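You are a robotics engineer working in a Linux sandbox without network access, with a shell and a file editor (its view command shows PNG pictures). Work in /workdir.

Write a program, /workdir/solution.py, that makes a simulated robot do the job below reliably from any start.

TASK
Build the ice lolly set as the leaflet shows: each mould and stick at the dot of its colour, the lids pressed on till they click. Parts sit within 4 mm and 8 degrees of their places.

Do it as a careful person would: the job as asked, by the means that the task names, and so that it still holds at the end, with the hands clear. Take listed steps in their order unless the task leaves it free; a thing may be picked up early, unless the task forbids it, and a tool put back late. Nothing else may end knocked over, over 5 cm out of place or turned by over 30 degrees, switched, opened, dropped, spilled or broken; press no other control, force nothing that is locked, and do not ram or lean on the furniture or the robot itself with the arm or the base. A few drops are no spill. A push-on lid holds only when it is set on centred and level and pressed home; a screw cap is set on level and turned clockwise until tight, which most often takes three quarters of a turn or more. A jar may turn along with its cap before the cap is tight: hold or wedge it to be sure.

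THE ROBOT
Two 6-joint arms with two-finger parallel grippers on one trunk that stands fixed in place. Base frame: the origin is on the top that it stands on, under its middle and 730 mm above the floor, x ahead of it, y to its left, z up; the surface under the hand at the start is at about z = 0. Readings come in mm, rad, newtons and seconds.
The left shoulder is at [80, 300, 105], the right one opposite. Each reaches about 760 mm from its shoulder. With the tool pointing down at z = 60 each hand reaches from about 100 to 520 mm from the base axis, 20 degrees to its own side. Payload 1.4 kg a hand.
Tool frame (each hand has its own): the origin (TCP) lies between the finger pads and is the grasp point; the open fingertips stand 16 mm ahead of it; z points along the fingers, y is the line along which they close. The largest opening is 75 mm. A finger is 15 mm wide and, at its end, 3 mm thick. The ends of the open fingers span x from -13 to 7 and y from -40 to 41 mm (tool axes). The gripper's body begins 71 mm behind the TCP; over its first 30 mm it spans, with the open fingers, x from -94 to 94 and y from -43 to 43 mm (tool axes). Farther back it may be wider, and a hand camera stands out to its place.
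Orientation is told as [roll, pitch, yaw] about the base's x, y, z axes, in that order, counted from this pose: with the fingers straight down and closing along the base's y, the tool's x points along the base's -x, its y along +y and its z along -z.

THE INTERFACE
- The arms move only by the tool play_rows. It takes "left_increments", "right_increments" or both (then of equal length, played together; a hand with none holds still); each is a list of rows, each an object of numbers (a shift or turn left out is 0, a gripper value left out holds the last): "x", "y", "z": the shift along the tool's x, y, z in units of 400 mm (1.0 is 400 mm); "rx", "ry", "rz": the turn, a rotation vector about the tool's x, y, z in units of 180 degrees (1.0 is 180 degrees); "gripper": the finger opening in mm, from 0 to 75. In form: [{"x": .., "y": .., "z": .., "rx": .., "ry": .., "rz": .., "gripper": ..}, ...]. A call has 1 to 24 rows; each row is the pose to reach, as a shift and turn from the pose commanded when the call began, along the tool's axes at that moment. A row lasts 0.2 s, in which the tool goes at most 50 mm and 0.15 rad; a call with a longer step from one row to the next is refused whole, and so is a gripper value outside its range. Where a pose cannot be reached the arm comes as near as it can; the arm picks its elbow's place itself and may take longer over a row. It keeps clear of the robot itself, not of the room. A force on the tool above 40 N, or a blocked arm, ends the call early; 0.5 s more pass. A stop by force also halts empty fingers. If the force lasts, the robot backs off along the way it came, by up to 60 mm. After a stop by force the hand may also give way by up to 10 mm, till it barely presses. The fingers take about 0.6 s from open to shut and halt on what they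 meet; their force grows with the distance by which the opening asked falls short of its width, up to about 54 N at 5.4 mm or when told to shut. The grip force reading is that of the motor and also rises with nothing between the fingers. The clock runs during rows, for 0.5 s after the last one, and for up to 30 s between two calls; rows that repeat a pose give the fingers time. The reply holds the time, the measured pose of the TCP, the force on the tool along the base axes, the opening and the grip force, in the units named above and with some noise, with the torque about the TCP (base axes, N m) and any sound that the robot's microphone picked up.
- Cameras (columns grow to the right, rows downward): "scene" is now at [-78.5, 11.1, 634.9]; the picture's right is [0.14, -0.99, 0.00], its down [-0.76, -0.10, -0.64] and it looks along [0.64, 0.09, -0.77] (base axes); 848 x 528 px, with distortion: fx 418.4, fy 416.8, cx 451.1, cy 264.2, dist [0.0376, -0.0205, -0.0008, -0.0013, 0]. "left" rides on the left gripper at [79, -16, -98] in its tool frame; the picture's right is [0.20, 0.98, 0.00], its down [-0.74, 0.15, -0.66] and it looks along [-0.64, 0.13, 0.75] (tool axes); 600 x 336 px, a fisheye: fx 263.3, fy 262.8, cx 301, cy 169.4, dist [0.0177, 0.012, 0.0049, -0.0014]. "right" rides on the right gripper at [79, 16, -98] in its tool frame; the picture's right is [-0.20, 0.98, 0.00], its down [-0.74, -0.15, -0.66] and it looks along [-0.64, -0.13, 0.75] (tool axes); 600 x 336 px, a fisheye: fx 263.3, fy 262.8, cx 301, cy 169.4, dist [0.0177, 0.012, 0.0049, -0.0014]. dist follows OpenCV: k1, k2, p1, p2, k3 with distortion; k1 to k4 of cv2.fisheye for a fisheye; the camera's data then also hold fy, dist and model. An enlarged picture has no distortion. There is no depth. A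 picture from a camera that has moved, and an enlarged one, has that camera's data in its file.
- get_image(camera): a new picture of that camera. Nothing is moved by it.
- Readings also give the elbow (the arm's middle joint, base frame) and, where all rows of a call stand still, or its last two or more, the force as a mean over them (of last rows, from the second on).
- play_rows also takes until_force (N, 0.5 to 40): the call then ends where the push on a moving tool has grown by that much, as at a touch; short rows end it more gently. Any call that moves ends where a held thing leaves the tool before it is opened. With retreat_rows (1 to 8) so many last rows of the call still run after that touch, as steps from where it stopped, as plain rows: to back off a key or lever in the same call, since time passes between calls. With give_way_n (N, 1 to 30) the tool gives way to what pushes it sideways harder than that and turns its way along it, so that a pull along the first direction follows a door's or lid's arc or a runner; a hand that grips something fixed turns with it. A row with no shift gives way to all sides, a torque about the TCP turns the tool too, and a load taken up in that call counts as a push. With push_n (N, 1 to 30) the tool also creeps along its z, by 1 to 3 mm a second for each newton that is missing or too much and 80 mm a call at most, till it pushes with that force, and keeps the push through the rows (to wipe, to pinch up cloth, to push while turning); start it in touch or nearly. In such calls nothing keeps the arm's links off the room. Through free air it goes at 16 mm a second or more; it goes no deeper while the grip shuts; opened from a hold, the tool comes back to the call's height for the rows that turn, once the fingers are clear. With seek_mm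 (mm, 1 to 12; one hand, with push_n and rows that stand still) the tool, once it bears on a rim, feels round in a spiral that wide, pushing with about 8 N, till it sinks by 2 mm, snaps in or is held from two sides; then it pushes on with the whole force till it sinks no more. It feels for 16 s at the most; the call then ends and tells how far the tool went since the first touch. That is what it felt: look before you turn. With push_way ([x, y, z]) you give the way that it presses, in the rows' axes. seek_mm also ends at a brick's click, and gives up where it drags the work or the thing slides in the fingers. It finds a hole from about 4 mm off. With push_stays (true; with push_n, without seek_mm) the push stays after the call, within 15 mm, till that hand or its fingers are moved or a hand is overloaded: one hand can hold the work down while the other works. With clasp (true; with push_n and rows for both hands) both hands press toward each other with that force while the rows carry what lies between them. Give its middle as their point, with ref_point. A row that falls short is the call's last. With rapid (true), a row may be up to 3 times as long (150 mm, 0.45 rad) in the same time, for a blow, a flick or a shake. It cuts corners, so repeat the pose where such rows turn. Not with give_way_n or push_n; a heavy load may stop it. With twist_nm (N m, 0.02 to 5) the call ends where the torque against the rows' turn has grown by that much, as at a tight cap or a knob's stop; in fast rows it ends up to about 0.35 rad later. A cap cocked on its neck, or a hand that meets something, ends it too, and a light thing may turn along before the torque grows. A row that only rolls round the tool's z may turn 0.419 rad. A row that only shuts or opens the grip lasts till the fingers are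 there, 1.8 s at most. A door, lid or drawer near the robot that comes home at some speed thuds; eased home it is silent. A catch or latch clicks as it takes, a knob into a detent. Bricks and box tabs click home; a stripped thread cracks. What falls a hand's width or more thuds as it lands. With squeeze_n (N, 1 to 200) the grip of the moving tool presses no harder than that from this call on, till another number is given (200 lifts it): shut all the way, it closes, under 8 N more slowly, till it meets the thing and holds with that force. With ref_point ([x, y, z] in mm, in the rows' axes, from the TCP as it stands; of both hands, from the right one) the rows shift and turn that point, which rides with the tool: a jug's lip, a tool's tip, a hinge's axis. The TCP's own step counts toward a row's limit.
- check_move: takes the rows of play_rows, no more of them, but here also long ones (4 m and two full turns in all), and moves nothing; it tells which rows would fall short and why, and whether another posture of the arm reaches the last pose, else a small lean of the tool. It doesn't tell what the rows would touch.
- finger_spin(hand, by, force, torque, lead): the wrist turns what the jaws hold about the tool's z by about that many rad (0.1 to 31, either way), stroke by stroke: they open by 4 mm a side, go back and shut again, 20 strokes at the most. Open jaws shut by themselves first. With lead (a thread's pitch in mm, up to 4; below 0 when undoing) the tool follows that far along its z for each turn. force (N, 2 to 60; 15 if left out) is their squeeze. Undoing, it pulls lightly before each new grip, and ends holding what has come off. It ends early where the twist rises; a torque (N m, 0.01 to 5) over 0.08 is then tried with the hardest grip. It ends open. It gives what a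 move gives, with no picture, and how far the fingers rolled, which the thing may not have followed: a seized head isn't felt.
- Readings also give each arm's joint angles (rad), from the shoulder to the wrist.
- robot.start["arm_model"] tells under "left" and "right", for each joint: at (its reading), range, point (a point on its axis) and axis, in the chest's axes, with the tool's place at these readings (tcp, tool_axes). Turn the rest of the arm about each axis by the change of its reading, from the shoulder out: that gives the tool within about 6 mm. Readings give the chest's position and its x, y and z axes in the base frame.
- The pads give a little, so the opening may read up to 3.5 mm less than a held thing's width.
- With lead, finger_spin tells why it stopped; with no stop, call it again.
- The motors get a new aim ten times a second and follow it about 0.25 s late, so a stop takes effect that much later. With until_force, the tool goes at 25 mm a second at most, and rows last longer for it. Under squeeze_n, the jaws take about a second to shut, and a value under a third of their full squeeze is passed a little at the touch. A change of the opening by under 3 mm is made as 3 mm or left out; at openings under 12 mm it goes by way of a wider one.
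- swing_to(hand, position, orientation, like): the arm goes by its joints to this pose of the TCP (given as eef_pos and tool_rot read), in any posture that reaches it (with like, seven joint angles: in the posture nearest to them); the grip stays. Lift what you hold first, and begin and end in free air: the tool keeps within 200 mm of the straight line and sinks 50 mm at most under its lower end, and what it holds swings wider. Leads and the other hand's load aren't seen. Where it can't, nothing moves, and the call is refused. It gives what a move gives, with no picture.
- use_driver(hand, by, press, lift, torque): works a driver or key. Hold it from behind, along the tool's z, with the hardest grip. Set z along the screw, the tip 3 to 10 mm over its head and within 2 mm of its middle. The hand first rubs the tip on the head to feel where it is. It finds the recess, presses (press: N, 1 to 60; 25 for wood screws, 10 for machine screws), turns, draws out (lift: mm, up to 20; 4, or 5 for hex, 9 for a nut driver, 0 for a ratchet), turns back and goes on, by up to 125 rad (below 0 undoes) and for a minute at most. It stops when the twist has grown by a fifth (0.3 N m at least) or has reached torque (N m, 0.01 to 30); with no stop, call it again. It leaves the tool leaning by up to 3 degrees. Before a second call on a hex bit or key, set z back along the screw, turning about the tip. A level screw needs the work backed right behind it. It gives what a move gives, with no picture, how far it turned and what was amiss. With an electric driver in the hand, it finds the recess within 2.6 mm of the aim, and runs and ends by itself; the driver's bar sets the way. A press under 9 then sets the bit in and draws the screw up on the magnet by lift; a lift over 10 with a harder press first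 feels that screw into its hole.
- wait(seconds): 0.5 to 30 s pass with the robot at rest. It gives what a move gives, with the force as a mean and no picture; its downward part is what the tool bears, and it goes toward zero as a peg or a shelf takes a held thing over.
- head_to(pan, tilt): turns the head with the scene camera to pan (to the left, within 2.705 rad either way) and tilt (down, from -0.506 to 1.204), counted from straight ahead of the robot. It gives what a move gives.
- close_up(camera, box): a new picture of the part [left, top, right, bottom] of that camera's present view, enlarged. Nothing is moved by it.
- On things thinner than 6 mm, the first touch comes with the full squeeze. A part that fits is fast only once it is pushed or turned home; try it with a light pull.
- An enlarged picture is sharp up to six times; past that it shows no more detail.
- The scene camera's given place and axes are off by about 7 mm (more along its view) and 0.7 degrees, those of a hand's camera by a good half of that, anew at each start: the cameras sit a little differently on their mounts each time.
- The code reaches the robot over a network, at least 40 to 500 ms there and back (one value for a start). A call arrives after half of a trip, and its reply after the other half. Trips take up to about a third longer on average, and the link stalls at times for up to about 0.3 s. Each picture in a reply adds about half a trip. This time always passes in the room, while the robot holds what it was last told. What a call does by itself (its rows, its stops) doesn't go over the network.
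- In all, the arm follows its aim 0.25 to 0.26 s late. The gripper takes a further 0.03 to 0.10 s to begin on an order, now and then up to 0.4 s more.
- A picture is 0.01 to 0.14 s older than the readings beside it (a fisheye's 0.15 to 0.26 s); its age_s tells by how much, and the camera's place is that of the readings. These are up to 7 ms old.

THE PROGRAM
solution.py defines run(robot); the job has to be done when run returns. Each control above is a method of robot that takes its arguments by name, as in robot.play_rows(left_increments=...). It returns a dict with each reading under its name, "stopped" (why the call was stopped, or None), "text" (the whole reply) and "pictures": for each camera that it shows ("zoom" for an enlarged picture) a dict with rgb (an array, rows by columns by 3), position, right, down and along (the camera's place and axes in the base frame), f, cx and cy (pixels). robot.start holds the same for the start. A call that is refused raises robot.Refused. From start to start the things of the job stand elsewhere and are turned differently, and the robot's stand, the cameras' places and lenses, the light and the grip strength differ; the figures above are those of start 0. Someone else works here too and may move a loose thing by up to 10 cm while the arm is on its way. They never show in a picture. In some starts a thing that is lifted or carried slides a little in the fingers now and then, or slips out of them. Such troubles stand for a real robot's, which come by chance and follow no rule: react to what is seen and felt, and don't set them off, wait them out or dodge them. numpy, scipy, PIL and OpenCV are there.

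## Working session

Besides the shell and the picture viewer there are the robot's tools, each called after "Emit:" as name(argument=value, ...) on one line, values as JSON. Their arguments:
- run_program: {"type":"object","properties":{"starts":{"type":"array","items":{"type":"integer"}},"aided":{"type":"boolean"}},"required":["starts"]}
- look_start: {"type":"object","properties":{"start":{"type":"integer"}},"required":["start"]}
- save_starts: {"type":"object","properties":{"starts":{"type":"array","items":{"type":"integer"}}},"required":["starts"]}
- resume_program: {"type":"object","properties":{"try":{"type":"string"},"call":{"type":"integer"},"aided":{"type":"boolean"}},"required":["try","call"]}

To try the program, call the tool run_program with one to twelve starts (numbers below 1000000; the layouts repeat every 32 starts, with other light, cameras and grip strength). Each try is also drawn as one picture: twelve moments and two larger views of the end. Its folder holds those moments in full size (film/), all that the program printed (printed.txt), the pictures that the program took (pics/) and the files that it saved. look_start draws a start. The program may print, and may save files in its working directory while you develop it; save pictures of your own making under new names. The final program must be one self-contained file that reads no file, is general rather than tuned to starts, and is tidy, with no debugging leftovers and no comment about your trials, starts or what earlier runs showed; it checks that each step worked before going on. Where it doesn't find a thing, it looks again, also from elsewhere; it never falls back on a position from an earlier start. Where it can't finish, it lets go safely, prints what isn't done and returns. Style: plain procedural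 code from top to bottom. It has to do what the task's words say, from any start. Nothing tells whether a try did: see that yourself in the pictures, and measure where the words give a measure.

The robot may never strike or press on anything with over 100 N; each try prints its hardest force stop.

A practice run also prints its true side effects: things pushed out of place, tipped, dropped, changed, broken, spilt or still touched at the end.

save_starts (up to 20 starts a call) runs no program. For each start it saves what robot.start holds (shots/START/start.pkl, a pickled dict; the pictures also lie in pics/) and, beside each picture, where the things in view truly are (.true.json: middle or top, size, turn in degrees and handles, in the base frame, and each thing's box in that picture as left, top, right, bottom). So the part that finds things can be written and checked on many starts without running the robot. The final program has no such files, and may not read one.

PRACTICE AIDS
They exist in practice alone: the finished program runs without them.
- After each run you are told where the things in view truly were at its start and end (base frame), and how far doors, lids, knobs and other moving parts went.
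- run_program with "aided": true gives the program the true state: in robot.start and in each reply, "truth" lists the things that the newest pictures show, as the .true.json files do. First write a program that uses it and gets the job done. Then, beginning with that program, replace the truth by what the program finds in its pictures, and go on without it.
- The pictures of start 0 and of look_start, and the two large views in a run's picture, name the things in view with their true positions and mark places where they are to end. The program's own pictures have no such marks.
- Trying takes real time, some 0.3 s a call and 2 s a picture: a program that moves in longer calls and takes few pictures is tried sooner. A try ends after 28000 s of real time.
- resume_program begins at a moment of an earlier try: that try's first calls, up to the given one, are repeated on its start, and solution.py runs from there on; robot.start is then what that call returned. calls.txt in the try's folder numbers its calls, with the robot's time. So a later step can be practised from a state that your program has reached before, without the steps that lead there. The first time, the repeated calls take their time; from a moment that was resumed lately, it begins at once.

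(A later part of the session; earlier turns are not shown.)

```bash
cd /workdir; cat src/p8*.py
```

```text
# ---------------------------------------------------------------- handling parts

def stand_of(job):
    return [job.base] + [item for item in job.parts if item.seat is not None]


def slip_of(arm, share=1.0):
    """How the held part may have moved: mostly along the pads, and turning between them. A thin one lies flat on them."""
    tilt = (0.15 if arm.width < 11 else 1.5 * share) * DEG
    return freedom([arm.held], arm.T, (3 * share, 0.8 * share, 3 * share, tilt, 5 * share * DEG, tilt))


def look(job, arm, points, targets, freedoms, rough=()):
    """Fits the targets to close views from the hand and from the head, and puts the hand's pose right."""
    views = [close_view(job, camera, points) for camera in (arm.hand, "scene")]
    riders = [views[0]] + ([] if arm.held is None else [arm.held])
    doubt = spread(1 + norm(arm.T[:2, 3] - job.base.T[:2, 3]) / 120, 1.2, 0.3, 0.3)
    cameras = [freedom(riders, arm.T, doubt), freedom(views[1:], arm.T, spread(0.5, 0.5, 0.02, 0.02))]
    fit(views, targets, freedoms + cameras, everything(job), rough=rough)
    T = views[0].T @ inv(arm.mount)
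    arm.fix, arm.T = T @ inv(arm.T) @ arm.fix, T
    if arm.held is not None:
        arm.grasp = inv(T) @ arm.held.T
    return views


def plain_to_see(item):
    return item.match > 0.55 and item.support > 0.45 * item.seen and item.seen > 0.8 * item.shape.radius


def around(item, margin):
    return corners_of(item) + margin * unit(corners_of(item) - middle_of(item))


def try_poses(job, views, item, poses, play):
    """While the item does not fit the views well, fits it from each of these poses, and keeps the best."""
    best = item.support, item.match, item.seen, item.T
    for (reaches, rough), T in product([((), ()), ((3, 2, 2, 1.2), ()), ((3, 2, 2, 1.2), (9, 6, 4))], poses):
        if best[1] < 0.78:
            item.T = T
            fit(views, [item], [play()], everything(job), reaches + (0.7, 0.4, 0.3), rough)
            best = max(best, (item.support, item.match, item.seen, item.T), key=lambda trial: trial[0])
    item.support, item.match, item.seen, item.T = best


def see_held(job, arm, *others):
    """Finds how the part lies in the fingers, also where it has slid or lies in one of the other ways."""
    item, expected = arm.held, arm.grasp
    views = look(job, arm, around(item, 12), [item], [slip_of(arm)])
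    slips = [(0, 0, turn) for turn in (0, 18, -18, 45, -45)] + [(8, 0, 0), (-8, 0, 0), (0, 8, 0), (0, -8, 0)]
    grasps = [*others] + [pose((x, 0, z), Y * turn * DEG) @ expected for x, z, turn in slips]
    try_poses(job, views, item, arm.T @ grasps, lambda: slip_of(arm, 3))
    arm.grasp = inv(arm.T) @ item.T if plain_to_see(item) else expected
    item.T = arm.T @ arm.grasp
    return views


def take_hold(job, arm, item, grip):
    """Shuts the fingers on the item, which comes into line with them, and checks that they hold it."""
    set_fingers(job, arm, 0, 45)
    if not max(grip.width - 5, 1) < arm.opening < grip.opening - SPARE + 3:
        set_fingers(job, arm, grip.opening)
        raise Stuck(f"the fingers missed the {item.colour} {item.kind}")
    off = offset(arm.T, item.T @ grip.coming @ inv(arm.T)) * (1, 0, 1, 0, 1, 0)
    arm.held, arm.width, arm.grasp, item.sunk = item, grip.width, pose(off[:3], off[3:]) @ inv(grip.tool), -1


def present_grip(arm):
    return np.rec.array([(inv(arm.grasp), arm.width, inv(arm.grasp), arm.width + SPARE, 0)], GRIP)


def let_go(job, arm):
    set_fingers(job, arm, arm.width + 9)
    arm.held = None


def come_to(job, arm, item, tool, opening):
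    """Takes the hand to just over a pose in the item's axes, after a close look at the item."""
    expected = item.T
    travel(job, arm, link_angles(arm, above(arm, item.T @ tool, STANDOFF)), opening)
    settle(job, arm, above(arm, item.T @ tool, STANDOFF - 8), 3, 2)
    loose = 0.1 if in_holder(item) else 1
    views = look(job, arm, around(item, 12), [item], [play_of(item, 4, 0.5, 2 * loose, 4 * loose)], (5,))
    try_poses(job, views, item, [expected], lambda: play_of(item, 12, 3, 10 * loose, 12 * loose))
    check_side(views, item, everything(job))
    if not plain_to_see(item):
        forget(job, item)
        if job.failures % 2:
            survey(job, arm.hand)
        raise Stuck(f"the {item.colour} {item.kind} is not where it was")
    if not alike_poses(item.kind, item.T, expected, 9, 12 * DEG):
        raise Stuck(f"the {item.colour} {item.kind} has moved")
    settle(job, arm, above(arm, item.T @ tool, 24), 1.5, 3)


def leave(job, arm, item, T):
    """Takes the hand off the item, and sees whether it lies at T."""
    reach(job, arm, above(arm, arm.T, STANDOFF))
    item.T, item.shifts = T, item.shifts + 1
    put_at_rest(job, item)
    look(job, arm, around(item, 25), [item], [play_of(item, 4, 0.5, 2, 4)])
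    if not plain_to_see(item):
        forget(job, item)


def drag(job, arm, item, touch, shift):
    come_to(job, arm, item, touch, 0)
    T = item.T @ touch
    settle(job, arm, raised(T, 5), 1.2, 3)
    reach(job, arm, raised(T, -2), 3)
    press(job, arm, 3)
    reach(job, arm, arm.T, force=3)
    reach(job, arm, shift @ T, 4, force=3)
    leave(job, arm, item, shift @ item.T)


def foot_shows(view, item):
    uv = pixels(view, carry(item.T, np.outer(range(6, 20), Z)))
    return (likeness(colours_at(view, uv[None]), item.colour, pale=True) * in_picture(view, uv)).mean() > 0.5


def pick(job, arm, item, grip):
    come_to(job, arm, item, grip.coming, grip.opening)
    lying, lift, may_jam = item.T, lift_for(job, item) + 4, in_holder(item)
    if norm(settle(job, arm, lying @ grip.coming, 1.1, 4)) > 5:
        raise Stuck(f"something is in the way of the {item.colour} {item.kind}")
    take_hold(job, arm, item, grip)
    T = pose(np.clip((lying - arm.T @ arm.grasp)[:3, 3], -2, 2)) @ arm.T
    reach(job, arm, above(arm, T, max(lift, STANDOFF), lift), 7)
    check_hold(arm)
    views = see_held(job, arm, inv(grip.coming) @ grip.tool @ arm.grasp)
    if may_jam and item.match < 0.85 and not any(foot_shows(view, item) for view in views):
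        settle(job, arm, T, 1.5, 2)
        let_go(job, arm)
        leave(job, arm, item, lying)
        raise Stuck(f"the {item.colour} stick jams in its holder and lifts the tray")


def hand_over(job, plan):
    """The other hand takes the part, which is held up for it."""
    item, giver, taker, grip = plan.item, plan.arm, other_arm(job, plan.arm), plan.second
    travel(job, giver, link_angles(giver, plan.meeting @ inv(giver.grasp)))
    see_held(job, giver)
    travel(job, taker, link_angles(taker, item.T @ grip.tool @ slide(Z, -STANDOFF)), grip.opening)
    look(job, taker, around(item, 12), [item], [play_of(item, 2, 2, 2, 2)], (4,))
    giver.grasp = inv(giver.T) @ item.T
    check_hold(giver)
    if not plain_to_see(item):
        raise Stuck(f"the {taker.hand} camera does not make out the {item.colour} {item.kind}")
    settle(job, taker, item.T @ grip.tool @ slide(Z, -22), 1.5, 3)
    if norm(settle(job, taker, item.T @ grip.tool, 0.8, 3)) > 4:
        raise Stuck("the hands are in each other's way")
    take_hold(job, taker, item, grip)
    let_go(job, giver)
    reach(job, giver, giver.T @ slide(Z, -STANDOFF))
    check_hold(taker)
    park(job, giver)
    see_held(job, taker)


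def find_stand(job):
    """Finds the base anew, with all that stands on it; says whether it has moved."""
    stand, before = stand_of(job), job.base.T
    T = base_by_dots(job, wide_view(job, "scene"))
    if T is not None and gap_between(T, before)[0] > 4:
        for item in stand:
            item.T = T @ inv(before) @ item.T
    view = close_view(job, "scene", around(job.base, 25))
    dots = dots_on(job.base, job.dots)
    marks = dots + [job.base] + seated(job, "deck")
    fit([view], marks, [freedom(stand + dots, job.base.T, spread(8, 0.01, 0.002, 3))], everything(job),
        (4, 3, 2, 1.2, 0.7, 0.4, 0.3))
    if sum(plain_to_see(mark) * (1 if mark.kind == "dot" else 3) for mark in marks) < 3:
        raise Stuck("the stand is not to be seen")
    return norm(corners_of(job.base) - carry(before, job.base.shape.corners), axis=1).max() > 2


def aim(job, arm, x, afresh):
    """Looks at the held part together with its seat and all that stands near. Gives the tool's pose for the part to be home.

    From close by the part hides its seat, which is then taken to be much where it was seen before.
    """
    item, hosts = arm.held, hosts_of(job, arm.held.kind, x)
    marks = [mark for kind in KINDS for mark in seated(job, kind) if abs(mark.seat - x) < 45 or "deck" in (kind, item.kind)]
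    for mark in marks if afresh else ():
        if mark.kind != "deck":
            mark.T = nearest_pose(mark, seat_pose(job, mark.kind, mark.seat))
    sway = np.array([1.3, 0.7, 0.2, 0.7 * DEG, 1 * DEG, 0.8 * DEG]) * (1 if afresh else 0.35)
    freedoms = [slip_of(arm, 0.5 if afresh else 0.15), freedom(stand_of(job), job.base.T, spread(1, 0.02, 0.01, 0.3))]
    freedoms += [freedom([mark], mark.T @ pose(mark.shape.middle), sway) for mark in marks]
    mouth = carry(drawn_pose(job, item.kind, x), square(KINDS[item.kind].depth - 12, 70, 70))
    expected = arm.grasp
    views = look(job, arm, np.vstack([around(item, 6), mouth]), [item, job.base] + marks, freedoms)
    try_poses(job, views, item, [arm.T @ expected], lambda: slip_of(arm, 0.5))
    arm.grasp = inv(arm.T) @ item.T
    if afresh and any(host.match < 0.35 and host.seen > host.shape.radius for host in hosts):
        raise Stuck(f"the seat of the {item.colour} {item.kind} is not as it was")
    unmoved = item.match > 0.45 and alike_poses(item.kind, arm.grasp, expected, 1.5, 2 * DEG)
    if not unmoved and not plain_to_see(item):
        see_held(job, arm)
        if not plain_to_see(item):
            raise Stuck(f"the {item.colour} {item.kind} does not show in the fingers")
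    return nearest_pose(item, seat_pose(job, item.kind, x)) @ inv(arm.grasp)


def press(job, arm, force):
    """Pushes straight down with about this force, and eases off again."""
    bent = np.clip(arm.q + yielding(arm, arm.angles, force), JOINT_LOW, JOINT_HIGH)
    play(job, arm, list(between(arm, [arm.command, bent], 7)[1:]))
    play(job, arm, list(between(arm, [arm.command, arm.q], 15)[1:]))


def height_over(arm, home):
    """How far the held part still has to go down."""
    return (arm.T @ arm.grasp - home @ arm.grasp)[2, 3]


def press_on(job, arm, home):
    """Presses the lid harder and harder till it clicks, unless it stands on the mould's rim."""
    clicks = job.clicks
    reach(job, arm, raised(home, -1), 3)
    for force in (8, 22, 31):
        if job.clicks == clicks and (force < 10 or height_over(arm, home) < 4):
            press(job, arm, force)
    return job.clicks > clicks


def slide_in(job, arm, home, depth):
    """Lowers the part in stages, with a light push wherever it sticks. A stick that binds in its slot is left to slide home."""
    for height in [depth - 4] * (arm.held.kind == "stick") + [*range(depth - 14, 3, -13), 0]:
        settle(job, arm, raised(home, height - 1.5), 1.2, 2)
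        if arm.held.kind == "stick" and height + 3 < height_over(arm, home) < depth - 11:
            reach(job, arm, raised(home, height_over(arm, home)))
            return True
        for force in (4, 8, 13):
            if height_over(arm, home) > (height + 3 if height else 1) and (force < 10 or height_over(arm, home) < depth - 3):
                press(job, arm, force)
        if height_over(arm, home) > height + 3:
            return False
    return True


def insert(job, arm, sight, goal, depth):
    """Lines the part up by sight over its goal and lowers it in, this deep. Where it sticks, it is lifted for a new try."""
    for _ in range(3):
        home = sight(job, arm, goal, afresh=True)
        settle(job, arm, raised(home, depth + 14), 2, 2)
        for _ in range(3):
            settle(job, arm, raised(home, depth + 5), 1.2, 3)
            before, home = home, sight(job, arm, goal, afresh=False)
            if norm((home @ arm.grasp - before @ arm.grasp)[:3, 3] * (1, 1, 0.5)) < 1.8:
                break
        settle(job, arm, raised(home, depth + 2), 0.6 if depth < 30 else 0.9, 7)
        if press_on(job, arm, home) if arm.held.kind == "lid" else slide_in(job, arm, home, depth):
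            return let_go(job, arm)
        reach(job, arm, raised(home, depth + 20), 7)
    raise Stuck(f"the {arm.held.colour} {arm.held.kind} does not go in")


def in_place(job, item, x):
    T = drawn_pose(job, item.kind, x)
    level = abs(middle_of(item)[2] - carry(T, item.shape.middle)[2]) < 2
    return plain_to_see(item) and level and alike_poses(item.kind, item.T, T, 4.5, (12 if item.kind == "filler" else 6) * DEG)


def place(job, arm, x):
    item = arm.held
    for _ in range(3):
        costs, goals = seat_costs(job, arm, item, x, present_grip(arm), -2)
        if not np.isfinite(costs[0]):
            raise Stuck(f"the {item.colour} {item.kind} lies badly in the fingers")
        travel(job, arm, link_angles(arm, raised(goals[0] @ inv(arm.grasp), KINDS[item.kind].depth + 20)))
        if not find_stand(job):
            break
    insert(job, arm, aim, x, KINDS[item.kind].depth)
    item.seat = x
    reach(job, arm, above(arm, arm.T, STANDOFF))
    item.T = nearest_pose(item, seat_pose(job, item.kind, x))
    marks = [item] + (hosts_of(job, item.kind, x) or [job.base])
    views = look(job, arm, around(item, 25), marks, [play_of(item, 2, 2, 3, 3)])
    if item.kind != "lid" and not in_place(job, item, x):
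        item.seat = None
        try_poses(job, views, item, [raised(item.T, height) for height in (0, 8)], lambda: play_of(item, 8, 8, 10, 10))
        if not plain_to_see(item):
            forget(job, item)
        raise Stuck(f"the {item.colour} {item.kind} is not in its place")


def free_spot(job, arm, x):
    """A pose in which the held part can be let go on the table, and from which it is easy to bring to its seat."""
    item, kind, count = arm.held, KINDS[arm.held.kind], 2500
    things, held_at = obstacles(job, item), item.T
    for ways, drop in ((kind.steady, 0), (kind.steady, 6), ([0], 0), (kind.steady, 15), (range(len(kind.rests)), 30)):
        rests = np.array([resting(item.kind, None, kind.rests[k] @ same, 0, np.zeros(3)).T for k in ways for same in kind.same])
        poses = spin(Z, job.random.uniform(-np.pi, np.pi, count)) @ rests[job.random.integers(len(rests), size=count)]
        poses[:, :2, 3] += job.random.uniform((130, -450), (520, 450), (count, 2))
        free = clearance(balls_of(thing(item.kind, T=poses)), [other for other in things if other.kind != "table"], 70)
        poses, free = raised(poses[free > 15], drop), free[free > 15]
        costs = awkwardness(arm, poses @ inv(arm.grasp), np.full(len(poses), arm.width + 9), 8, things) - free / 30
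        trials = []
        for k in best_few(costs + (poses[:, 2, 2] < 0.9), 12):
            item.T = raised(poses[k], -drop)
            trials.append((costs[k] + min(plan_for(job, item, x, False).cost, 7), k))
        item.T = held_at
        if trials:
            return poses[min(trials)[1]]
    raise Stuck(f"there is no room to put the {item.colour} {item.kind} down")


def aim_at_holder(job, arm, place, afresh):
    """Looks at the held stick and the tray. Gives the tool's pose for the stick to stand at this place in the tray's axes."""
    item, tray = arm.held, stick_trays(job)[0]
    marks = [tray] + list(filter(in_holder, job.parts))
    look(job, arm, np.vstack([around(item, 6), carry(tray.T @ place, square(0, 120, 60))]), [item] + marks,
         [slip_of(arm, 1 if afresh else 0.5), freedom(marks, tray.T @ place, spread(2, 0.01, 0.002, 1))])
    if not plain_to_see(item) or tray.match < 0.5:
        raise Stuck(f"the {item.colour} stick does not show over its holder")
    return tray.T @ place @ inv(arm.grasp)


def put_in_holder(job, arm, T):
    """Stands the held stick in the holder at T."""
    item, tray = arm.held, stick_trays(job)[0]
    place = inv(tray.T) @ T
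    travel(job, arm, link_angles(arm, raised(T @ inv(arm.grasp), HOLDER + 20)))
    insert(job, arm, aim_at_holder, place, HOLDER)
    leave(job, arm, item, tray.T @ place)


def put_down(job, arm):
    """Sets the held part on a free spot of the table, or a stick in a holder if it can."""
    item, x = arm.held, seat_for(job, arm.held)
    plan = plan_by_holder(job, item, x, arm, present_grip(arm))
    if plan.cost < np.inf and job.failures < 7:
        return put_in_holder(job, arm, plan.holder)
    T = free_spot(job, arm, x)
    travel(job, arm, link_angles(arm, above(arm, T @ inv(arm.grasp), STANDOFF)))
    settle(job, arm, raised(T @ inv(arm.grasp), 6), 1.5, 3)
    settle(job, arm, raised(T @ inv(arm.grasp), -2), 1, 3)
    let_go(job, arm)
    leave(job, arm, item, T)


# ---------------------------------------------------------------- the job

AHEAD, ASIDE = (0, 0.9), [(0.7, 0.95), (-0.7, 0.95), (0, 1.2)]      # the head's pan and tilt


def empty_seats(job):
    """The seats that are still empty in the first unfinished step, each as kind, colour and place along the base."""
    row = list(zip(job.dots, SEATS))[::-1]
    steps = {"frame": [("blue", x) for x in SOCKETS], "deck": [("blue", 0)], "mould": row,
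             "lid": [("white", x) for _, x in row], "stick": row, "filler": [("pink", FILLER_SEAT)]}
    for kind, seats in steps.items():
        empty = [(kind, colour, x) for colour, x in seats if not seated(job, kind, x)]
        if empty:
            return empty
    return []


def seat_for(job, item):
    return next(x for _, colour, x in empty_seats(job) if colour == item.colour)


def back_off(job, arm):
    """Where the hand is close to something, takes it up or back, whichever leaves it more room."""
    things = obstacles(job, arm.held) + parts_now(other_arm(job, arm))
    poses = [arm.T, above(arm, arm.T, 35), arm.T @ pose(-Z * 35)]
    gaps = clearance(arm_balls(arm, link_angles(arm, np.array(poses)), arm.opening, arm.held is not None), things)
    if gaps[0] < 8:
        reach(job, arm, poses[1] if gaps[1] > min(gaps[2], 4) else poses[2])


def clear_hands(job):
    """After a step that failed: backs the hands off and parks the empty ones. Gives the arm that holds a part, if any."""
    take_in(job, job.robot.wait(seconds=1))
    for arm in sorted(job.arms.values(), key=lambda arm: arm.held is not None):
        if lost_hold(arm):
            forget(job, arm.held)
            arm.held = None
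        back_off(job, arm)
        if arm.held is None:
            park(job, arm)
    return next((arm for arm in job.arms.values() if arm.held is not None), None)


def go_on_with(job, arm):
    """Tries again to seat the held part, first as it is and then with the other hand. Failing that, puts it down."""
    item, x = arm.held, seat_for(job, arm.held)
    see_held(job, arm)
    if job.failures < 3 and np.isfinite(seat_costs(job, arm, item, x, present_grip(arm), -2)[0][0]):
        return place(job, arm, x)
    plan = cheapest(plan_passing(job, item, x, arm, present_grip(arm)))
    if job.failures > 4 or plan.cost == np.inf:
        return put_down(job, arm)
    hand_over(job, plan)
    place(job, other_arm(job, arm), x)


def all_found(job):
    return not any(missing(job, colour) for colour in WANTED)


def look_round(job, ways):
    """Looks for the parts that are not known with the head, ahead first and then these other ways."""
    survey(job, "scene")
    if ways and not all_found(job):
        for pan, tilt in ways:
            if not all_found(job):
                turn_head(job, pan, tilt)
                survey(job, "scene")
        turn_head(job, *AHEAD)
        wide_view(job, "scene")


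def look_from_above(job, colour, kind):
    """Looks for a part with the hands' cameras, over the stand and over each patch of the table."""
    for spot in [middle_of(job.base)[:2]] + [(x, side * y) for y in (170, 420) for x in (240, 460) for side in (1, -1)]:
        arm = job.arms["left" if spot[1] > 0 else "right"]
        for angles in viewpoints(job, arm, square(20, 200, 200, spot), 2):
            if kind in missing(job, colour):
                travel(job, arm, angles)
                take_in(job, job.robot.wait(seconds=0.5))
                survey(job, arm.hand)
        park(job, arm)


def find_in_seats(job):
    """A part that is missing may have dropped into its seat. A lid there has yet to be pressed on."""
    for kind, colour, x in empty_seats(job):
        if kind in missing(job, colour):
            item = thing(kind, colour, seat_pose(job, kind, x))
            view = close_view(job, "scene", around(item, 25))
            fit([view], [item], [play_of(item, 2, 2, 3, 3)], everything(job))
            if plain_to_see(item):
                job.parts.append(item)


def take_stock(job):
    """Makes sure that the loose parts lie where they are thought to, and looks for those that don't."""
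    forget_the_gone(job)
    if not all_found(job):
        park_both(job)
        find_stand(job)
        find_in_seats(job)
        look_round(job, ASIDE if job.failures else [])
    find_stick_tray(job)
    for kind, colour, x in empty_seats(job):
        if job.failures > 1 and kind in missing(job, colour):
            look_from_above(job, colour, kind)
        for item in loose_parts(job):
            if (item.kind, item.colour) == (kind, colour) and kind != "lid" and in_place(job, item, x):
                item.seat = x


def turn_head(job, pan, tilt):
    take_in(job, job.robot.head_to(pan=pan, tilt=tilt))


def prepare(job):
    """Finds the base, the room and the parts, and calibrates both arms."""
    turn_head(job, *AHEAD)
    for arm in job.arms.values():
        play(job, arm, [PARKED])
    for pan, tilt in [AHEAD] + ASIDE:
        turn_head(job, pan, tilt)
        if find_base(job):
            break
    else:
        raise Stuck("the base is not to be seen")
    turn_head(job, *AHEAD)
    view = wide_view(job, "scene")
    find_room(job, view)
    look_round(job, ASIDE)
    find_trays(job, view)
    for arm in job.arms.values():
        for _ in range(3):
            seen, moved = calibrate(job, arm), find_stand(job)
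            if seen and not moved:
                break
        else:
            raise Stuck(f"the {arm.hand} camera does not make out the base")


def fill_a_seat(job):
    plan = choose(job, empty_seats(job))
    arm = plan.arm
    park(job, other_arm(job, arm))
    if hasattr(plan, "shift"):
        return drag(job, arm, plan.item, plan.touch, plan.shift)
    pick(job, arm, plan.item, plan.grip)
    if plan.meeting is not None:
        hand_over(job, plan)
        arm = other_arm(job, arm)
    if plan.x is None:
        put_down(job, arm)
    else:
        place(job, arm, plan.x)


def build(job):
    for _ in range(70):
        try:
            holder = clear_hands(job) if job.failures else None
            if holder is not None:
                go_on_with(job, holder)
            else:
                take_stock(job)
                if not empty_seats(job):
                    return
                fill_a_seat(job)
            job.failures = 0
        except Stuck as why:
            job.failures += 1
            if job.failures > 7:
                raise
            print("Trying again:", why)


def finish(job):
    """Takes the hands clear, and tells what is not done."""
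    if job.base is not None:
        for _ in range(3):
            try:
                holder = clear_hands(job)
                if holder is not None:
                    put_down(job, holder)
                    park(job, holder)
                break
            except Stuck as why:
                print("The hands are not yet clear:", why)
    left = [f"{item.colour} {item.kind}" for item in loose_parts(job)]
    left += [f"{colour} {kind} (not found)" for colour in WANTED for kind in missing(job, colour)]
    print("Not in place: " + ", ".join(left) if left else "The set is built.")


def run(robot):
    job = Record(robot=robot, arms={hand: new_arm(robot.start, hand) for hand in SIDE}, white={}, lenses={},
                 scene_mount=np.eye(4), room=[thing("table", T=UPRIGHT), thing("trunk", T=UPRIGHT)], fixtures=[],
                 parts=[], base=None, dots=None, clicks=0, failures=0, random=np.random.default_rng(0))
    try:
        prepare(job)
        build(job)
    except Stuck as why:
        print("Giving up:", why)
    finish(job)
```

```bash
cd /workdir; cat src/p6*.py; cat src/p7*.py
```

```text
# ---------------------------------------------------------------- keeping clear

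def balls_of(item):
    return placed(item.T, item.shape.balls)


def arm_balls(arm, angles, opening, loaded=False):
    links = arm.fix @ link_poses(angles, arm.hand)
    parts = arm_parts(arm, links, opening)[:5]
    if loaded:
        parts.append(thing(arm.held.kind, T=links[..., 6, :, :] @ arm.grasp))
    return np.concatenate([balls_of(part) for part in parts], -2)


def clearance(balls, things, most=40.0):
    """For each set of balls, how near it comes to any of the things."""
    flat = balls.reshape(-1, 4).astype(np.float32)
    gaps = np.full(len(flat), most, np.float32)
    for item in things:
        M = inv(item.T).astype(np.float32)
        local = flat[:, :3] @ M[:3, :3].T + M[:3, 3]
        outside = np.abs(local - np.float32(item.shape.middle)) - np.float32(item.shape.half)
        near = np.flatnonzero(np.maximum(np.maximum(outside[:, 0], outside[:, 1]), outside[:, 2]) - flat[:, 3] < gaps)
        local, least = local[near].T, gaps[near] + flat[near, 3]
        for middle, half in zip(np.float32(item.shape.box_middles), np.float32(item.shape.box_halves)):
            outside = np.abs(local - middle[:, None]) - half[:, None]
            least = np.minimum(least, norm(np.maximum(outside, 0), axis=0) + np.minimum(outside.max(0), 0))
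        gaps[near] = least - flat[near, 3]
    return gaps.reshape(balls.shape[:-1]).min(-1, initial=most)


def other_arm(job, arm):
    return job.arms["left" if arm.hand == "right" else "right"]


def obstacles(job, but=None):
    return job.room + [item for item in everything(job) if item is not but]


# ---------------------------------------------------------------- moving

class Stuck(Exception):
    """A step did not work."""


PARKED = np.array([0, -0.6, 1.25, 1.45, 0, 0])


def take_in(job, reply):
    for hand, arm in job.arms.items():
        note_tool(arm, read_tool(reply, hand))
        arm.opening = reply[hand + "_opening"]
    job.clicks += "snap" in reply["text"] or "click" in reply["text"]
    job.touching = "leant on" in reply["text"]


def lose_track(job, why):
    """After a stop the robot commands both arms to about where they stand."""
    for arm in job.arms.values():
        arm.command, arm.astray = arm.q, True
    raise Stuck(why)


def swing(job, arm):
    """Rows count from the commanded pose, which a stop leaves unknown. This commands it outright, where that can be done.

    An arm that has turned over is parked instead.
    """
    command = arm.command if joint_room(arm.command) > -0.5 else PARKED
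    T = tool_pose(command, arm.hand) @ inv(FINGERS_DOWN)
    turn = np.array([np.arctan2(T[2, 1], T[2, 2]), -np.arcsin(T[2, 0]), heading(T[:3, 0])])
    with suppress(job.robot.Refused):
        take_in(job, job.robot.swing_to(hand=arm.hand, position=T[:3, 3].tolist(), orientation=turn.tolist()))
        arm.command, arm.astray = command, False


def rows_for(arm, commands):
    return [dict(zip(("x", "y", "z", "rx", "ry", "rz"), np.r_[step[:3, 3] / 400, turn_of(step) / np.pi].tolist()))
            for step in inv(tool_pose(arm.command, arm.hand)) @ tool_pose(commands, arm.hand)]


def allowed(job, arm, T):
    """Whether the robot lets the tool go to this pose, as it keeps clear of itself."""
    rows = rows_for(arm, motor_angles(arm, link_angles(arm, T))[None])
    return "no clear posture" not in job.robot.check_move(**{arm.hand + "_increments": rows})["text"]


def play(job, arm, commands, opening=None, **options):
    """Takes the motors through these angles, a row for each."""
    commands = between(arm, [arm.command, *commands], 40)[1:]
    for part in np.split(commands, range(24, len(commands), 24)):
        rows = rows_for(arm, part)
        if opening is not None:
            rows[0]["gripper"] = float(np.clip(opening, 0, 75))
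        try:
            reply = job.robot.play_rows(**{arm.hand + "_increments": rows}, **options)
        except job.robot.Refused as why:
            raise Stuck(f"the {arm.hand} arm refuses: {why}")
        take_in(job, reply)
        if reply["stopped"] or "out of reach" in reply["text"]:
            lose_track(job, f"the {arm.hand} arm was stopped: {reply['stopped'] or 'out of reach'}")
        arm.command = part[-1]


def between(arm, corners, step):
    """Postures from corner to corner, so close that the tool goes about step mm from one to the next."""
    way = [corners[0]]
    for a, b in zip(corners, corners[1:]):
        tools = tool_pose(np.linspace(a, b, 7), arm.hand)
        length = 6 * (np.array([gap_between(A, B) for A, B in zip(tools, tools[1:])]) * (1, 280)).max()
        way += list(np.linspace(a, b, int(max(length, 150 * np.abs(b - a).max()) / step) + 2)[1:])
    return np.array(way)


def route(job, arm, goal, opening):
    """Postures from the present one to the goal that keep clear of everything, and their clearances."""
    things = obstacles(job, arm.held) + parts_now(other_arm(job, arm))
    ends = np.array([arm.angles, goal])
    up = -np.eye(6)[1] * (tool_pose(ends, arm.hand)[:, 2, 3:] < 340)
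    vias = [[]] + [ends + lift * up for lift in (0.1, 0.22, 0.4, 0.6)]
    for _ in range(60):
        lifts, shake = job.random.uniform(0, 0.5, (2, 1)), job.random.normal(0, (0.15, 0.05, 0.15, 0.2, 0.2, 0.2), (2, 6))
        vias.append(ends + lifts * up + shake * job.random.uniform(0.2, 1.5))
    trials = []
    for via in vias:
        way = between(arm, [arm.angles] + [np.clip(q, JOINT_LOW + 0.08, JOINT_HIGH - 0.08) for q in via] + [goal], 11)
        gaps = clearance(arm_balls(arm, way, opening, arm.held is not None), things, 80) - arm.doubt
        gaps = np.minimum(gaps, body_room(way - arm.zero))
        gone = 2.0 * np.arange(len(way))
        wanted = np.minimum(22, np.minimum(gaps[0] + gone, gaps[-1] + gone[::-1]) - 2)
        trials.append(((wanted - gaps).max(), way, gaps))
        if trials[-1][0] <= 0:
            break
    _, way, gaps = min(trials, key=lambda trial: trial[0])
    if gaps.min() < min(6, gaps[0] - 1.5, gaps[-1] - 1.5):
        raise Stuck(f"the {arm.hand} arm has no free way")
    return way, gaps


def yielding(arm, angles, force):
    """How far the soft joints have to be commanded past this posture to push down with this force."""
    links = arm.fix @ link_poses(angles, arm.hand)
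    point = links[6, :3, 3] if arm.held is None else carry(links[6] @ arm.grasp, arm.held.shape.middle)
    return joint_torques(links, point, -Z * force) / STIFFNESS


def drive(job, arm, way, opening=None, force=0):
    """Takes the links through these postures. Each command leads its joint by what the friction will keep back."""
    gone, commands = np.zeros(6), []
    for before, angles in zip([arm.angles, *way], way):
        gone = angles - before + gone * (gone * (angles - before) > 0)
        friction = FRICTION + PLAY + DRAG * np.abs(weight_torques(angles, arm.hand))
        lead = friction * np.tanh(gone / (0.2 * DEG)) + yielding(arm, angles, force)
        commands.append(motor_angles(arm, angles) + arm.bias + lead)
    if joint_room(np.array(commands)).min() < -0.06:
        raise Stuck(f"the {arm.hand} arm cannot reach that far")
    play(job, arm, np.clip(commands, JOINT_LOW + 0.005, JOINT_HIGH - 0.005), opening)
    if gap_between(arm.T, arm.fix @ tool_pose(way[-1], arm.hand))[0] > 28:
        lose_track(job, f"the {arm.hand} arm is not where it was sent")
    if np.abs(way[-1] - arm.angles).max() < 0.7 * DEG:
        arm.bias = np.clip(arm.bias + 0.2 * (way[-1] - arm.angles), -0.4 * DEG, 0.4 * DEG)


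def travel(job, arm, goal, opening=None):
    """Goes to a posture through free air, slowly where it comes near to things."""
    if arm.astray:
        swing(job, arm)
    arm.fix = arm.stand
    way, gaps = route(job, arm, goal, max(arm.opening, opening or 0))
    kept = [k for k in range(1, len(way)) if k % 3 == 0 or gaps[max(k - 2, 0):k + 3].min() < 25 or k >= len(way) - 2]
    drive(job, arm, way[kept], opening)
    check_hold(arm)


def park(job, arm):
    if np.abs(arm.angles - PARKED).max() > 0.15:
        travel(job, arm, PARKED)


def park_both(job):
    for arm in job.arms.values():
        park(job, arm)


def reach(job, arm, T, step=10, force=0):
    """Goes straight to a pose nearby, bearing down with this force."""
    distance, angle = gap_between(arm.T, T)
    count = int(max(distance / step, angle / 0.06)) + 1
    drive(job, arm, link_angles(arm, np.array([blend(arm.T, T, (k + 1) / count) for k in range(count)])), force=force)


def settle(job, arm, T, within=0.7, tries=4):
    """Reaches till the fingers, or the foot of what they hold, are there. Gives what is left to go."""
    point = np.zeros(3) if arm.held is None else arm.grasp[:3, 3]
    for _ in range(tries):
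        reach(job, arm, T)
        if job.touching:
            raise Stuck(f"the {arm.hand} arm touches something")
        left = carry(T, point) - carry(arm.T, point)
        if norm(left * (1, 1, 0.4)) < within and gap_between(arm.T, T)[1] < within * DEG:
            break
    return left


def set_fingers(job, arm, opening, squeeze=200):
    play(job, arm, [arm.command] * 2, opening, squeeze_n=squeeze)


def lost_hold(arm):
    return arm.held is not None and arm.opening < min(3, arm.width - 3)


def check_hold(arm):
    if lost_hold(arm):
        raise Stuck(f"the {arm.held.colour} {arm.held.kind} has left the fingers")


# ---------------------------------------------------------------- calibrating an arm

def viewpoints(job, arm, points, count):
    """Postures, unlike one another, from which the hand's camera sees most of the points past the fingers."""
    yaw, tilt, swing, across, down, far = job.random.uniform((-2.4, -0.4, -0.5, -0.6, -0.45, 170),
                                                             (2.4, 0.6, 0.5, 0.6, 0.4, 340), (20000, 6)).T
    tools = spin(Z, yaw) @ spin(Y, -tilt) @ spin(X, swing) @ FINGERS_DOWN
    cameras = tools @ arm.mount @ spin(Y, across) @ spin(X, -down)
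    tools[:, :3, 3] = points.mean(0) - cameras[:, :3, 3] - far[:, None] * cameras[:, :3, 2]
    angles = link_angles(arm, tools)
    view = wide_view(job, arm.hand)
    uv = project(view, (inv(tools @ arm.mount) @ np.c_[points, np.ones(len(points))].T)[:, :3].transpose(0, 2, 1))
    fingers = cv2.dilate(covered(view, parts_now(arm)[:3], view.image.shape[:2]), np.ones((15, 15)))
    shown = in_picture(view, uv, 25) & (np.abs(uv[..., 0] - view.lens["cx"]) < 230)
    shown[shown] = fingers[tuple(np.int32(uv[shown]).T[::-1])] == 0
    angles = angles[(room_at(angles) > 0.12) & (np.abs(angles[:, 4]) < 0.7) & (shown.mean(1) > 0.85)][:500]
    angles = angles[clearance(arm_balls(arm, angles, arm.opening), obstacles(job), 80) > 50]
    chosen = [np.median(angles, 0)] if len(angles) else []
    for _ in range(min(count, len(angles))):
        apart = norm((angles[:, None] - chosen) * (3, 2, 2, 1.5, 1.5, 1), axis=2).min(1)
        chosen.append(angles[apart.argmin() if len(chosen) == 1 else apart.argmax()])
    return chosen[1:]


def fit_arm(job, arm, sightings):
    """The joints' zeros, the camera's mount and the arm's stand that explain where its camera was seen to be."""
    doubt = np.r_[np.full(6, 0.04), spread(3, 3, 0.35, 0.35), spread(1.5, 0.5, 0.1, 0.35)]

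    def misfit(x):
        arm.zero, arm.mount, arm.stand = x[:6], arm.told_mount @ pose(x[6:9], x[9:12]), nudge(job.base.T, x[12:])
        cameras = [arm.stand @ tool_pose(angles + arm.zero, arm.hand) @ arm.mount for angles, _ in sightings]
        offs = [offset(job.base.T, seen @ inv(camera)) for (_, seen), camera in zip(sightings, cameras)]
        return np.r_[(offs / spread(0.5, 0.5, 0.25, 0.15)).ravel(), x / doubt]

    misfit(least_squares(misfit, np.zeros(18), x_scale=doubt, loss="soft_l1", f_scale=2).x)
    arm.fix = arm.stand
    note_tool(arm, tool_pose(arm.q, arm.hand))


def calibrate(job, arm):
    """Looks at the base from several sides to learn where the camera and fingers truly are; says whether it could."""
    dots, sightings, arm.doubt = dots_on(job.base, job.dots), [], 30
    points = np.vstack([carry(job.base.T, square(PLATE, 270, 70))] + [dot.T[:3, 3] for dot in dots])
    set_fingers(job, arm, 15)
    for angles in viewpoints(job, arm, points, 14):
        travel(job, arm, angles)
        take_in(job, job.robot.wait(seconds=0.5))
        view = wide_view(job, arm.hand)
        seen = base_by_dots(job, view)
        if seen is None:
            continue
        view.T = job.base.T @ inv(seen) @ view.T
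        fit([view], [job.base] + dots, [freedom([view], job.base.T, spread(8, 15, 3, 3))], everything(job),
            (6, 4, 3, 2, 1.5, 1, 0.7, 0.5))
        if job.base.match > 0.55:
            sightings.append((arm.angles - arm.zero, view.T))
            fit_arm(job, arm, sightings)
            arm.doubt = max(0, 24 - 6 * len(sightings))
        if len(sightings) == 8:
            break
    park(job, arm)
    return len(sightings) >= 5


# ---------------------------------------------------------------- planning

STANDOFF, SPARE = 45, 12      # how far off the fingers wait, and how much wider than a part they open
# A grip: the tool's pose in the part's axes and the width that it holds; the same as the fingers come to the part.
GRIP = [("tool", float, (4, 4)), ("width", float), ("coming", float, (4, 4)), ("opening", float), ("cost", float)]


def seated(job, kind, x=None):
    return [item for item in job.parts if item.kind == kind and item.seat is not None and x in (None, item.seat)]


def hosts_of(job, kind, x):
    return seated(job, KINDS[kind].host, x if kind in ("lid", "stick") else None)


def drawn_pose(job, kind, x):
    """Where the leaflet shows a part of this kind, x along the base."""
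    return job.base.T @ pose((x, 0, KINDS[kind].level))


def seat_pose(job, kind, x):
    """As drawn, but over the mouth of what takes the part, which has some play of its own."""
    shifts = []
    for host in hosts_of(job, kind, x):
        mouth = Z * host.shape.half[2] * (1 if host.kind == "deck" else 2)
        shifts.append(carry(host.T, mouth) - carry(drawn_pose(job, host.kind, host.seat), mouth))
    return pose(np.mean(shifts or [np.zeros(3)], 0) * (1, 1, 0)) @ drawn_pose(job, kind, x)


def grips_of(job, kind, count=2000, skew=0.0):
    """Ways to hold a part, drawn by lot. Where the fingers come askew, it turns into line as they shut."""
    grips, holds = np.recarray(count, GRIP), KINDS[kind].holds
    rank = job.random.integers(len(holds), size=count)
    places, lines, grips.width = (np.array(column, float)[rank] for column in zip(*holds))
    y = lines * job.random.choice((-1, 1), (count, 1))
    z = unit(np.cross(y, np.where(np.abs(y[:, 2:]) < 0.9, Z, X)))
    frames = np.tile(UPRIGHT, (count, 1, 1))
    frames[:, :3] = np.stack([np.cross(y, z), y, z, places], 2)
    pitch, short = job.random.uniform((-np.pi, 2), (np.pi, 13), (count, 2)).T
    roll, yaw = job.random.uniform(-skew, skew, (2, count)) * job.random.integers(2, size=(2, count))
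    tools, askew = spin(Y, pitch) @ slide(X, 2) @ slide(Z, -short), np.hypot(roll, yaw)
    grips.tool, grips.coming = frames @ tools, frames @ spin(Z, yaw) @ spin(X, roll) @ tools
    grips.opening = np.minimum(grips.width / np.cos(askew) + 20 * np.tan(askew) + SPARE, 75)
    grips.cost = 0.6 * rank / len(holds) + 0.02 * short + 0.15 * np.maximum(short - 10, 0) + (askew / (13 * DEG)) ** 2
    if kind == "stick":     # held by its flat faces, it has no give and binds easily
        grips.cost += 3 * (grips.width < 11)
    if kind == "lid":       # held by its long sides, it tips easily
        grips.cost += 0.8 * (grips.width < 40)
    return grips


def gap_cost(gaps):
    return np.where(gaps > 0.5, 2 * np.exp(-np.maximum(gaps, 0) / 5), np.inf)


def above(arm, T, height, straight=0):
    """The tool this far over T. Higher than straight, it leans outward as far as the wrist needs."""
    T = raised(T, height)
    for _ in range(4 if height > straight else 0):
        q = link_angles(arm, T) - arm.zero
        lean = 0.7 * np.clip(q[..., 3] - JOINT_HIGH[3] + 0.1, 0, 0.1)
        T[..., :3, :3] = (spin(Z, q[..., 0]) @ spin(Y, -lean) @ spin(Z, -q[..., 0]) @ T)[..., :3, :3]
    return T


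def awkwardness(arm, tools, openings, depth, things, item=None, margin=0):
    """For each pose, how tight it is for the joints and among things to come down to it, the last depth mm straight."""
    costs = np.full(len(tools), np.inf)
    things = things + [thing("upper arm", T=link_poses(PARKED, hand)[1]) for hand in SIDE if hand != arm.hand]
    reached = np.flatnonzero((joint_room(link_angles(arm, tools) - arm.zero) > 0.04) & (tools[:, 2, 2] < 0))
    for some in np.array_split(reached, len(reached) // 400 + 1):
        ways = link_angles(arm, np.stack([above(arm, tools[some], height, depth)
                                          for height in sorted({0, 14, 30, STANDOFF, depth})], 1))
        room, stretch = room_at(ways - arm.zero).min(1), np.maximum(1.1 - ways[..., 2].min(1), 0)
        costs[some] = np.where(room > 0.04 + 0.01 * margin, 0.08 / np.maximum(room, 0.04), np.inf)
        costs[some] += 0.3 * ways[:, 0, 4] ** 2 + 5 * stretch ** 2
        for heights in (slice(1), slice(1, None)):
            ways, some = ways[np.isfinite(costs[some])], some[np.isfinite(costs[some])]
            balls = arm_balls(arm, ways[:, heights], openings[some, None])
            gaps = clearance(balls, things, 25).min(1)
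            if item is not None:
                gaps = np.minimum(gaps, 4 * clearance(balls, [item], 9).min(1) - 2)
            costs[some] += gap_cost(gaps - margin) / balls.shape[1]
    return costs


def lift_for(job, item):
    """How far the item has to go straight up to be free."""
    others = [other for other in everything(job) if other is not item and other.kind != "leaflet"]
    free = [height for height in (8, 18, 42) if clearance(balls_of(thing(item.kind, T=raised(item.T, height))), others) > 2]
    return min(free, default=KINDS[item.kind].depth + 12)


def best_few(costs, count):
    order = np.argsort(costs)[:count]
    return order[np.isfinite(costs[order])]


def picks_for(job, arm, item, grips):
    """Those of the grips with which the arm can pick the item up, the easiest first."""
    tools, stretch = item.T @ grips.coming, norm(middle_of(item)[:2] - (60, 300 * SIDE[arm.hand])) / 560
    grips.cost += awkwardness(arm, tools, grips.opening, lift_for(job, item), obstacles(job, item), item)
    grips.cost += stretch ** 4 + 0.5 * (1 + tools[:, 2, 2]) + job.random.uniform(0, 0.5, len(grips)) * job.failures
    return grips[best_few(grips.cost, 1000)]


def seat_costs(job, arm, item, x, grips, margin=1.5):
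    """For each grip, the cost of seating the part with it, and the pose of the part that is best for that."""
    goals = seat_pose(job, item.kind, x) @ KINDS[item.kind].same
    costs = np.array([awkwardness(arm, goal @ grips.tool, grips.width + 9, KINDS[item.kind].depth + 20,
                                  obstacles(job, item), thing(item.kind, T=goal), margin) for goal in goals])
    # With the fingers too steep or too flat, the wrist gives way under a push.
    tilts = np.arccos(np.clip(-(goals[:, None] @ grips.tool)[..., 2, 2], -1, 1))
    costs += (6 if item.kind == "lid" else 1) * (tilts - 15 * DEG) ** 2
    return costs.min(0), goals[costs.argmin(0)]


def meeting(job, item, giver, taker, given, taken):
    """The cost and the part's pose for passing it in mid air from one grip to another."""
    count = 3000
    poses = (spin(Z, job.random.uniform(-np.pi, np.pi, count)) @ spin(Y, np.arccos(job.random.uniform(-1, 1, count)))
             @ spin(Z, job.random.uniform(-np.pi, np.pi, count)))
    poses[:, :3, 3] = job.random.uniform((280, -60, 190), (420, 60, 300), (count, 3)) - poses[:, :3, :3] @ item.shape.middle
    ways = [link_angles(arm, poses[:, None] @ grip.tool @ slide(Z, [0, -STANDOFF]))
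            for arm, grip in ((giver, given), (taker, taken))]
    room = np.minimum(room_at(ways[0]), room_at(ways[1])).min(1)
    costs = np.where(room > 0.1, 0.15 / np.maximum(room, 0.1) + poses[:, 2, 3] / 400, np.inf)
    for k in np.argsort(costs)[:10]:
        if np.isfinite(costs[k]):
            balls = [arm_balls(arm, way[k], 60) for arm, way in zip((giver, taker), ways)]
            apart = [clearance(one[0], arm_parts(arm, arm.fix @ link_poses(way[k, 0], arm.hand), 60)[3:])
                     for one, arm, way in zip(balls, (taker, giver), ways[::-1])]
            if min(apart + [clearance(one, obstacles(job, item)).min() for one in balls]) > 30:
                return costs[k], poses[k]
    return np.inf, None


def plan_passing(job, item, x, giver, firsts):
    """Plans for passing the item from one of these grips to the other hand, which seats it."""
    taker, seconds, pairs = other_arm(job, giver), grips_of(job, item.kind), []
    seconds.cost += seat_costs(job, taker, item, x, seconds)[0]
    seconds = seconds[best_few(seconds.cost, 100)]
    balls = [balls_of(part) for part in hand_parts(taker, seconds.tool, seconds.opening)]
    for first in firsts:
        hand = hand_parts(giver, first.tool, first.width + SPARE)
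        gaps = np.minimum(clearance(np.concatenate(balls, -2), hand), clearance(balls[2], hand) - 15)
        costs = first.cost + seconds.cost + 2 * gap_cost((gaps - 3) / 2)
        pairs += [(costs[k], first, seconds[k]) for k in best_few(costs, 2)]
    plans = []
    for cost, first, second in sorted(pairs, key=lambda pair: pair[0])[:40]:
        more, T = meeting(job, item, giver, taker, first, second)
        if T is not None:
            plans.append(Record(cost=cost + more, item=item, x=x, arm=giver, grip=first, meeting=T, second=second))
        if len(plans) == 4:
            break
    return plans


def cheapest(plans):
    return min(plans, key=lambda plan: plan.cost, default=Record(cost=np.inf))


def plan_for(job, item, x, thorough):
    """The cheapest way to bring the item to its seat: by one hand or, if thorough, also by both or by way of the table."""
    plans = []
    for count, skew in [(2000, 0), (40000, 24 * DEG)][:1 + thorough]:
        for arm in job.arms.values():
            picks = picks_for(job, arm, item, grips_of(job, item.kind, count, skew * (not in_holder(item))))
            costs = picks.cost + seat_costs(job, arm, item, x, picks)[0]
            options = [(costs[k], picks[k], x) for k in best_few(costs, 1)]
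            if thorough and len(picks):
                options.append((picks[0].cost + 6.5 + 3 * item.shifts, picks[0], None))
                plans += plan_passing(job, item, x, arm, picks[:100])
            plans += [Record(cost=cost, item=item, x=goal, arm=arm, grip=grip, meeting=None) for cost, grip, goal in options]
        if cheapest(plans).cost < 6:
            break
    return cheapest(plans)


def empty_holders(job):
    """The poses in which a stick would stand in the holders that are free."""
    poses = [tray.T @ slide(X, HOLDER_PITCH * k) for tray in stick_trays(job) for k in range(-2, 3)]
    return [T for T in poses if not any(in_holder(item) and gap_between(item.T, T)[0] < 20 for item in job.parts)]


def plan_by_holder(job, item, x, arm, grips):
    """The cheapest plan for standing a stick in an empty holder, where a new grip can take it on to its seat."""
    lying, plans = item.T, []
    for T in empty_holders(job) if item.kind == "stick" else ():
        item.T = T
        onward = min(plan_for(job, item, x, False).cost, 7) + item.shifts
        for goal in T @ KINDS["stick"].same:
            costs = grips.cost + awkwardness(arm, goal @ grips.tool, grips.width + 9, HOLDER + 20, obstacles(job, item), item)
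            plans += [Record(cost=costs[k] / 2 + onward, item=item, x=None, arm=arm, grip=grips[k], meeting=None, holder=goal)
                      for k in best_few(costs, 1)]
    item.T = lying
    return cheapest(plans)


def plan_dragging(job, item, count=10000):
    """Plans for drawing the item over the table, under the shut fingers, to where it is easy to pick up."""
    yaw, tilt, swing, way, far = job.random.uniform((-np.pi, -0.9, -0.6, -np.pi, 30), (np.pi, 0.9, 0.6, np.pi, 120), (count, 5)).T
    tools = spin(Z, yaw) @ spin(Y, tilt) @ spin(X, swing) @ FINGERS_DOWN
    tips = placed(tools, np.c_[square(16, 10, 6, (2, 0)), np.zeros(4)])[..., :3]
    tools[:, :3, 3] = np.r_[middle_of(item)[:2], corners_of(item)[:, 2].max()] - tips[np.arange(count), tips[..., 2].argmin(1)]
    shifts = np.array([spin(Z, way) @ slide(X, share * far) @ spin(Z, -way) for share in (0, 0.25, 0.5, 0.75, 1)])
    things, lying, plans = obstacles(job, item), item.T, []
    free = clearance(placed(raised(shifts @ lying, 4), item.shape.balls), things)
    wedged = (item.kind == "lid") & (np.abs(tools[:, :3, 1] @ lying[:3, 0]) > 0.55)     # along its slot, they would stick in it
    for arm in job.arms.values():
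        costs, ends = np.where((free[1:].min(0) > min(free[0, 0], 2)) & ~wedged, -far / 100, np.inf), shifts[-1] @ lying
        for shift in shifts[::2]:
            some = np.isfinite(costs)
            costs[some] += awkwardness(arm, shift[some] @ tools[some], np.zeros(some.sum()), 8, things) / 3
        for k in [k for k in best_few(costs, 40) if allowed(job, arm, raised(tools[k], -15))][:10]:
            item.T = ends[k]
            after = min(picks_for(job, one, item, grips_of(job, item.kind)).cost.min(initial=8) for one in job.arms.values())
            plans.append(Record(cost=7 + (costs[k] + after) / 2, item=item, arm=arm, touch=inv(lying) @ tools[k],
                                shift=shifts[-1, k]))
        item.T = lying
    return plans


def choose(job, seats):
    """The plan for the first of the seats that is easy to fill, else for the easiest."""
    wanted = [(item, x) for kind, colour, x in seats for item in loose_parts(job) if (item.kind, item.colour) == (kind, colour)]
    plans = []
    for thorough in (False, True):
        for item, x in wanted:
            plans.append(plan_for(job, item, x, thorough))
            if in_holder(item) and plans[-1].cost > 4:
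                plans += [plan_by_holder(job, item, x, arm, picks_for(job, arm, item, grips_of(job, "stick", 6000)))
                          for arm in job.arms.values()]
            if cheapest(plans).cost < (7 if thorough else 4):
                return cheapest(plans)
    if wanted and cheapest(plans).cost > 12.5 - job.failures:
        park_both(job)
        plans += plan_dragging(job, wanted[job.failures % len(wanted)][0])
    if cheapest(plans).cost == np.inf:
        raise Stuck(f"no {seats[0][0]} can be taken hold of")
    return cheapest(plans)
```

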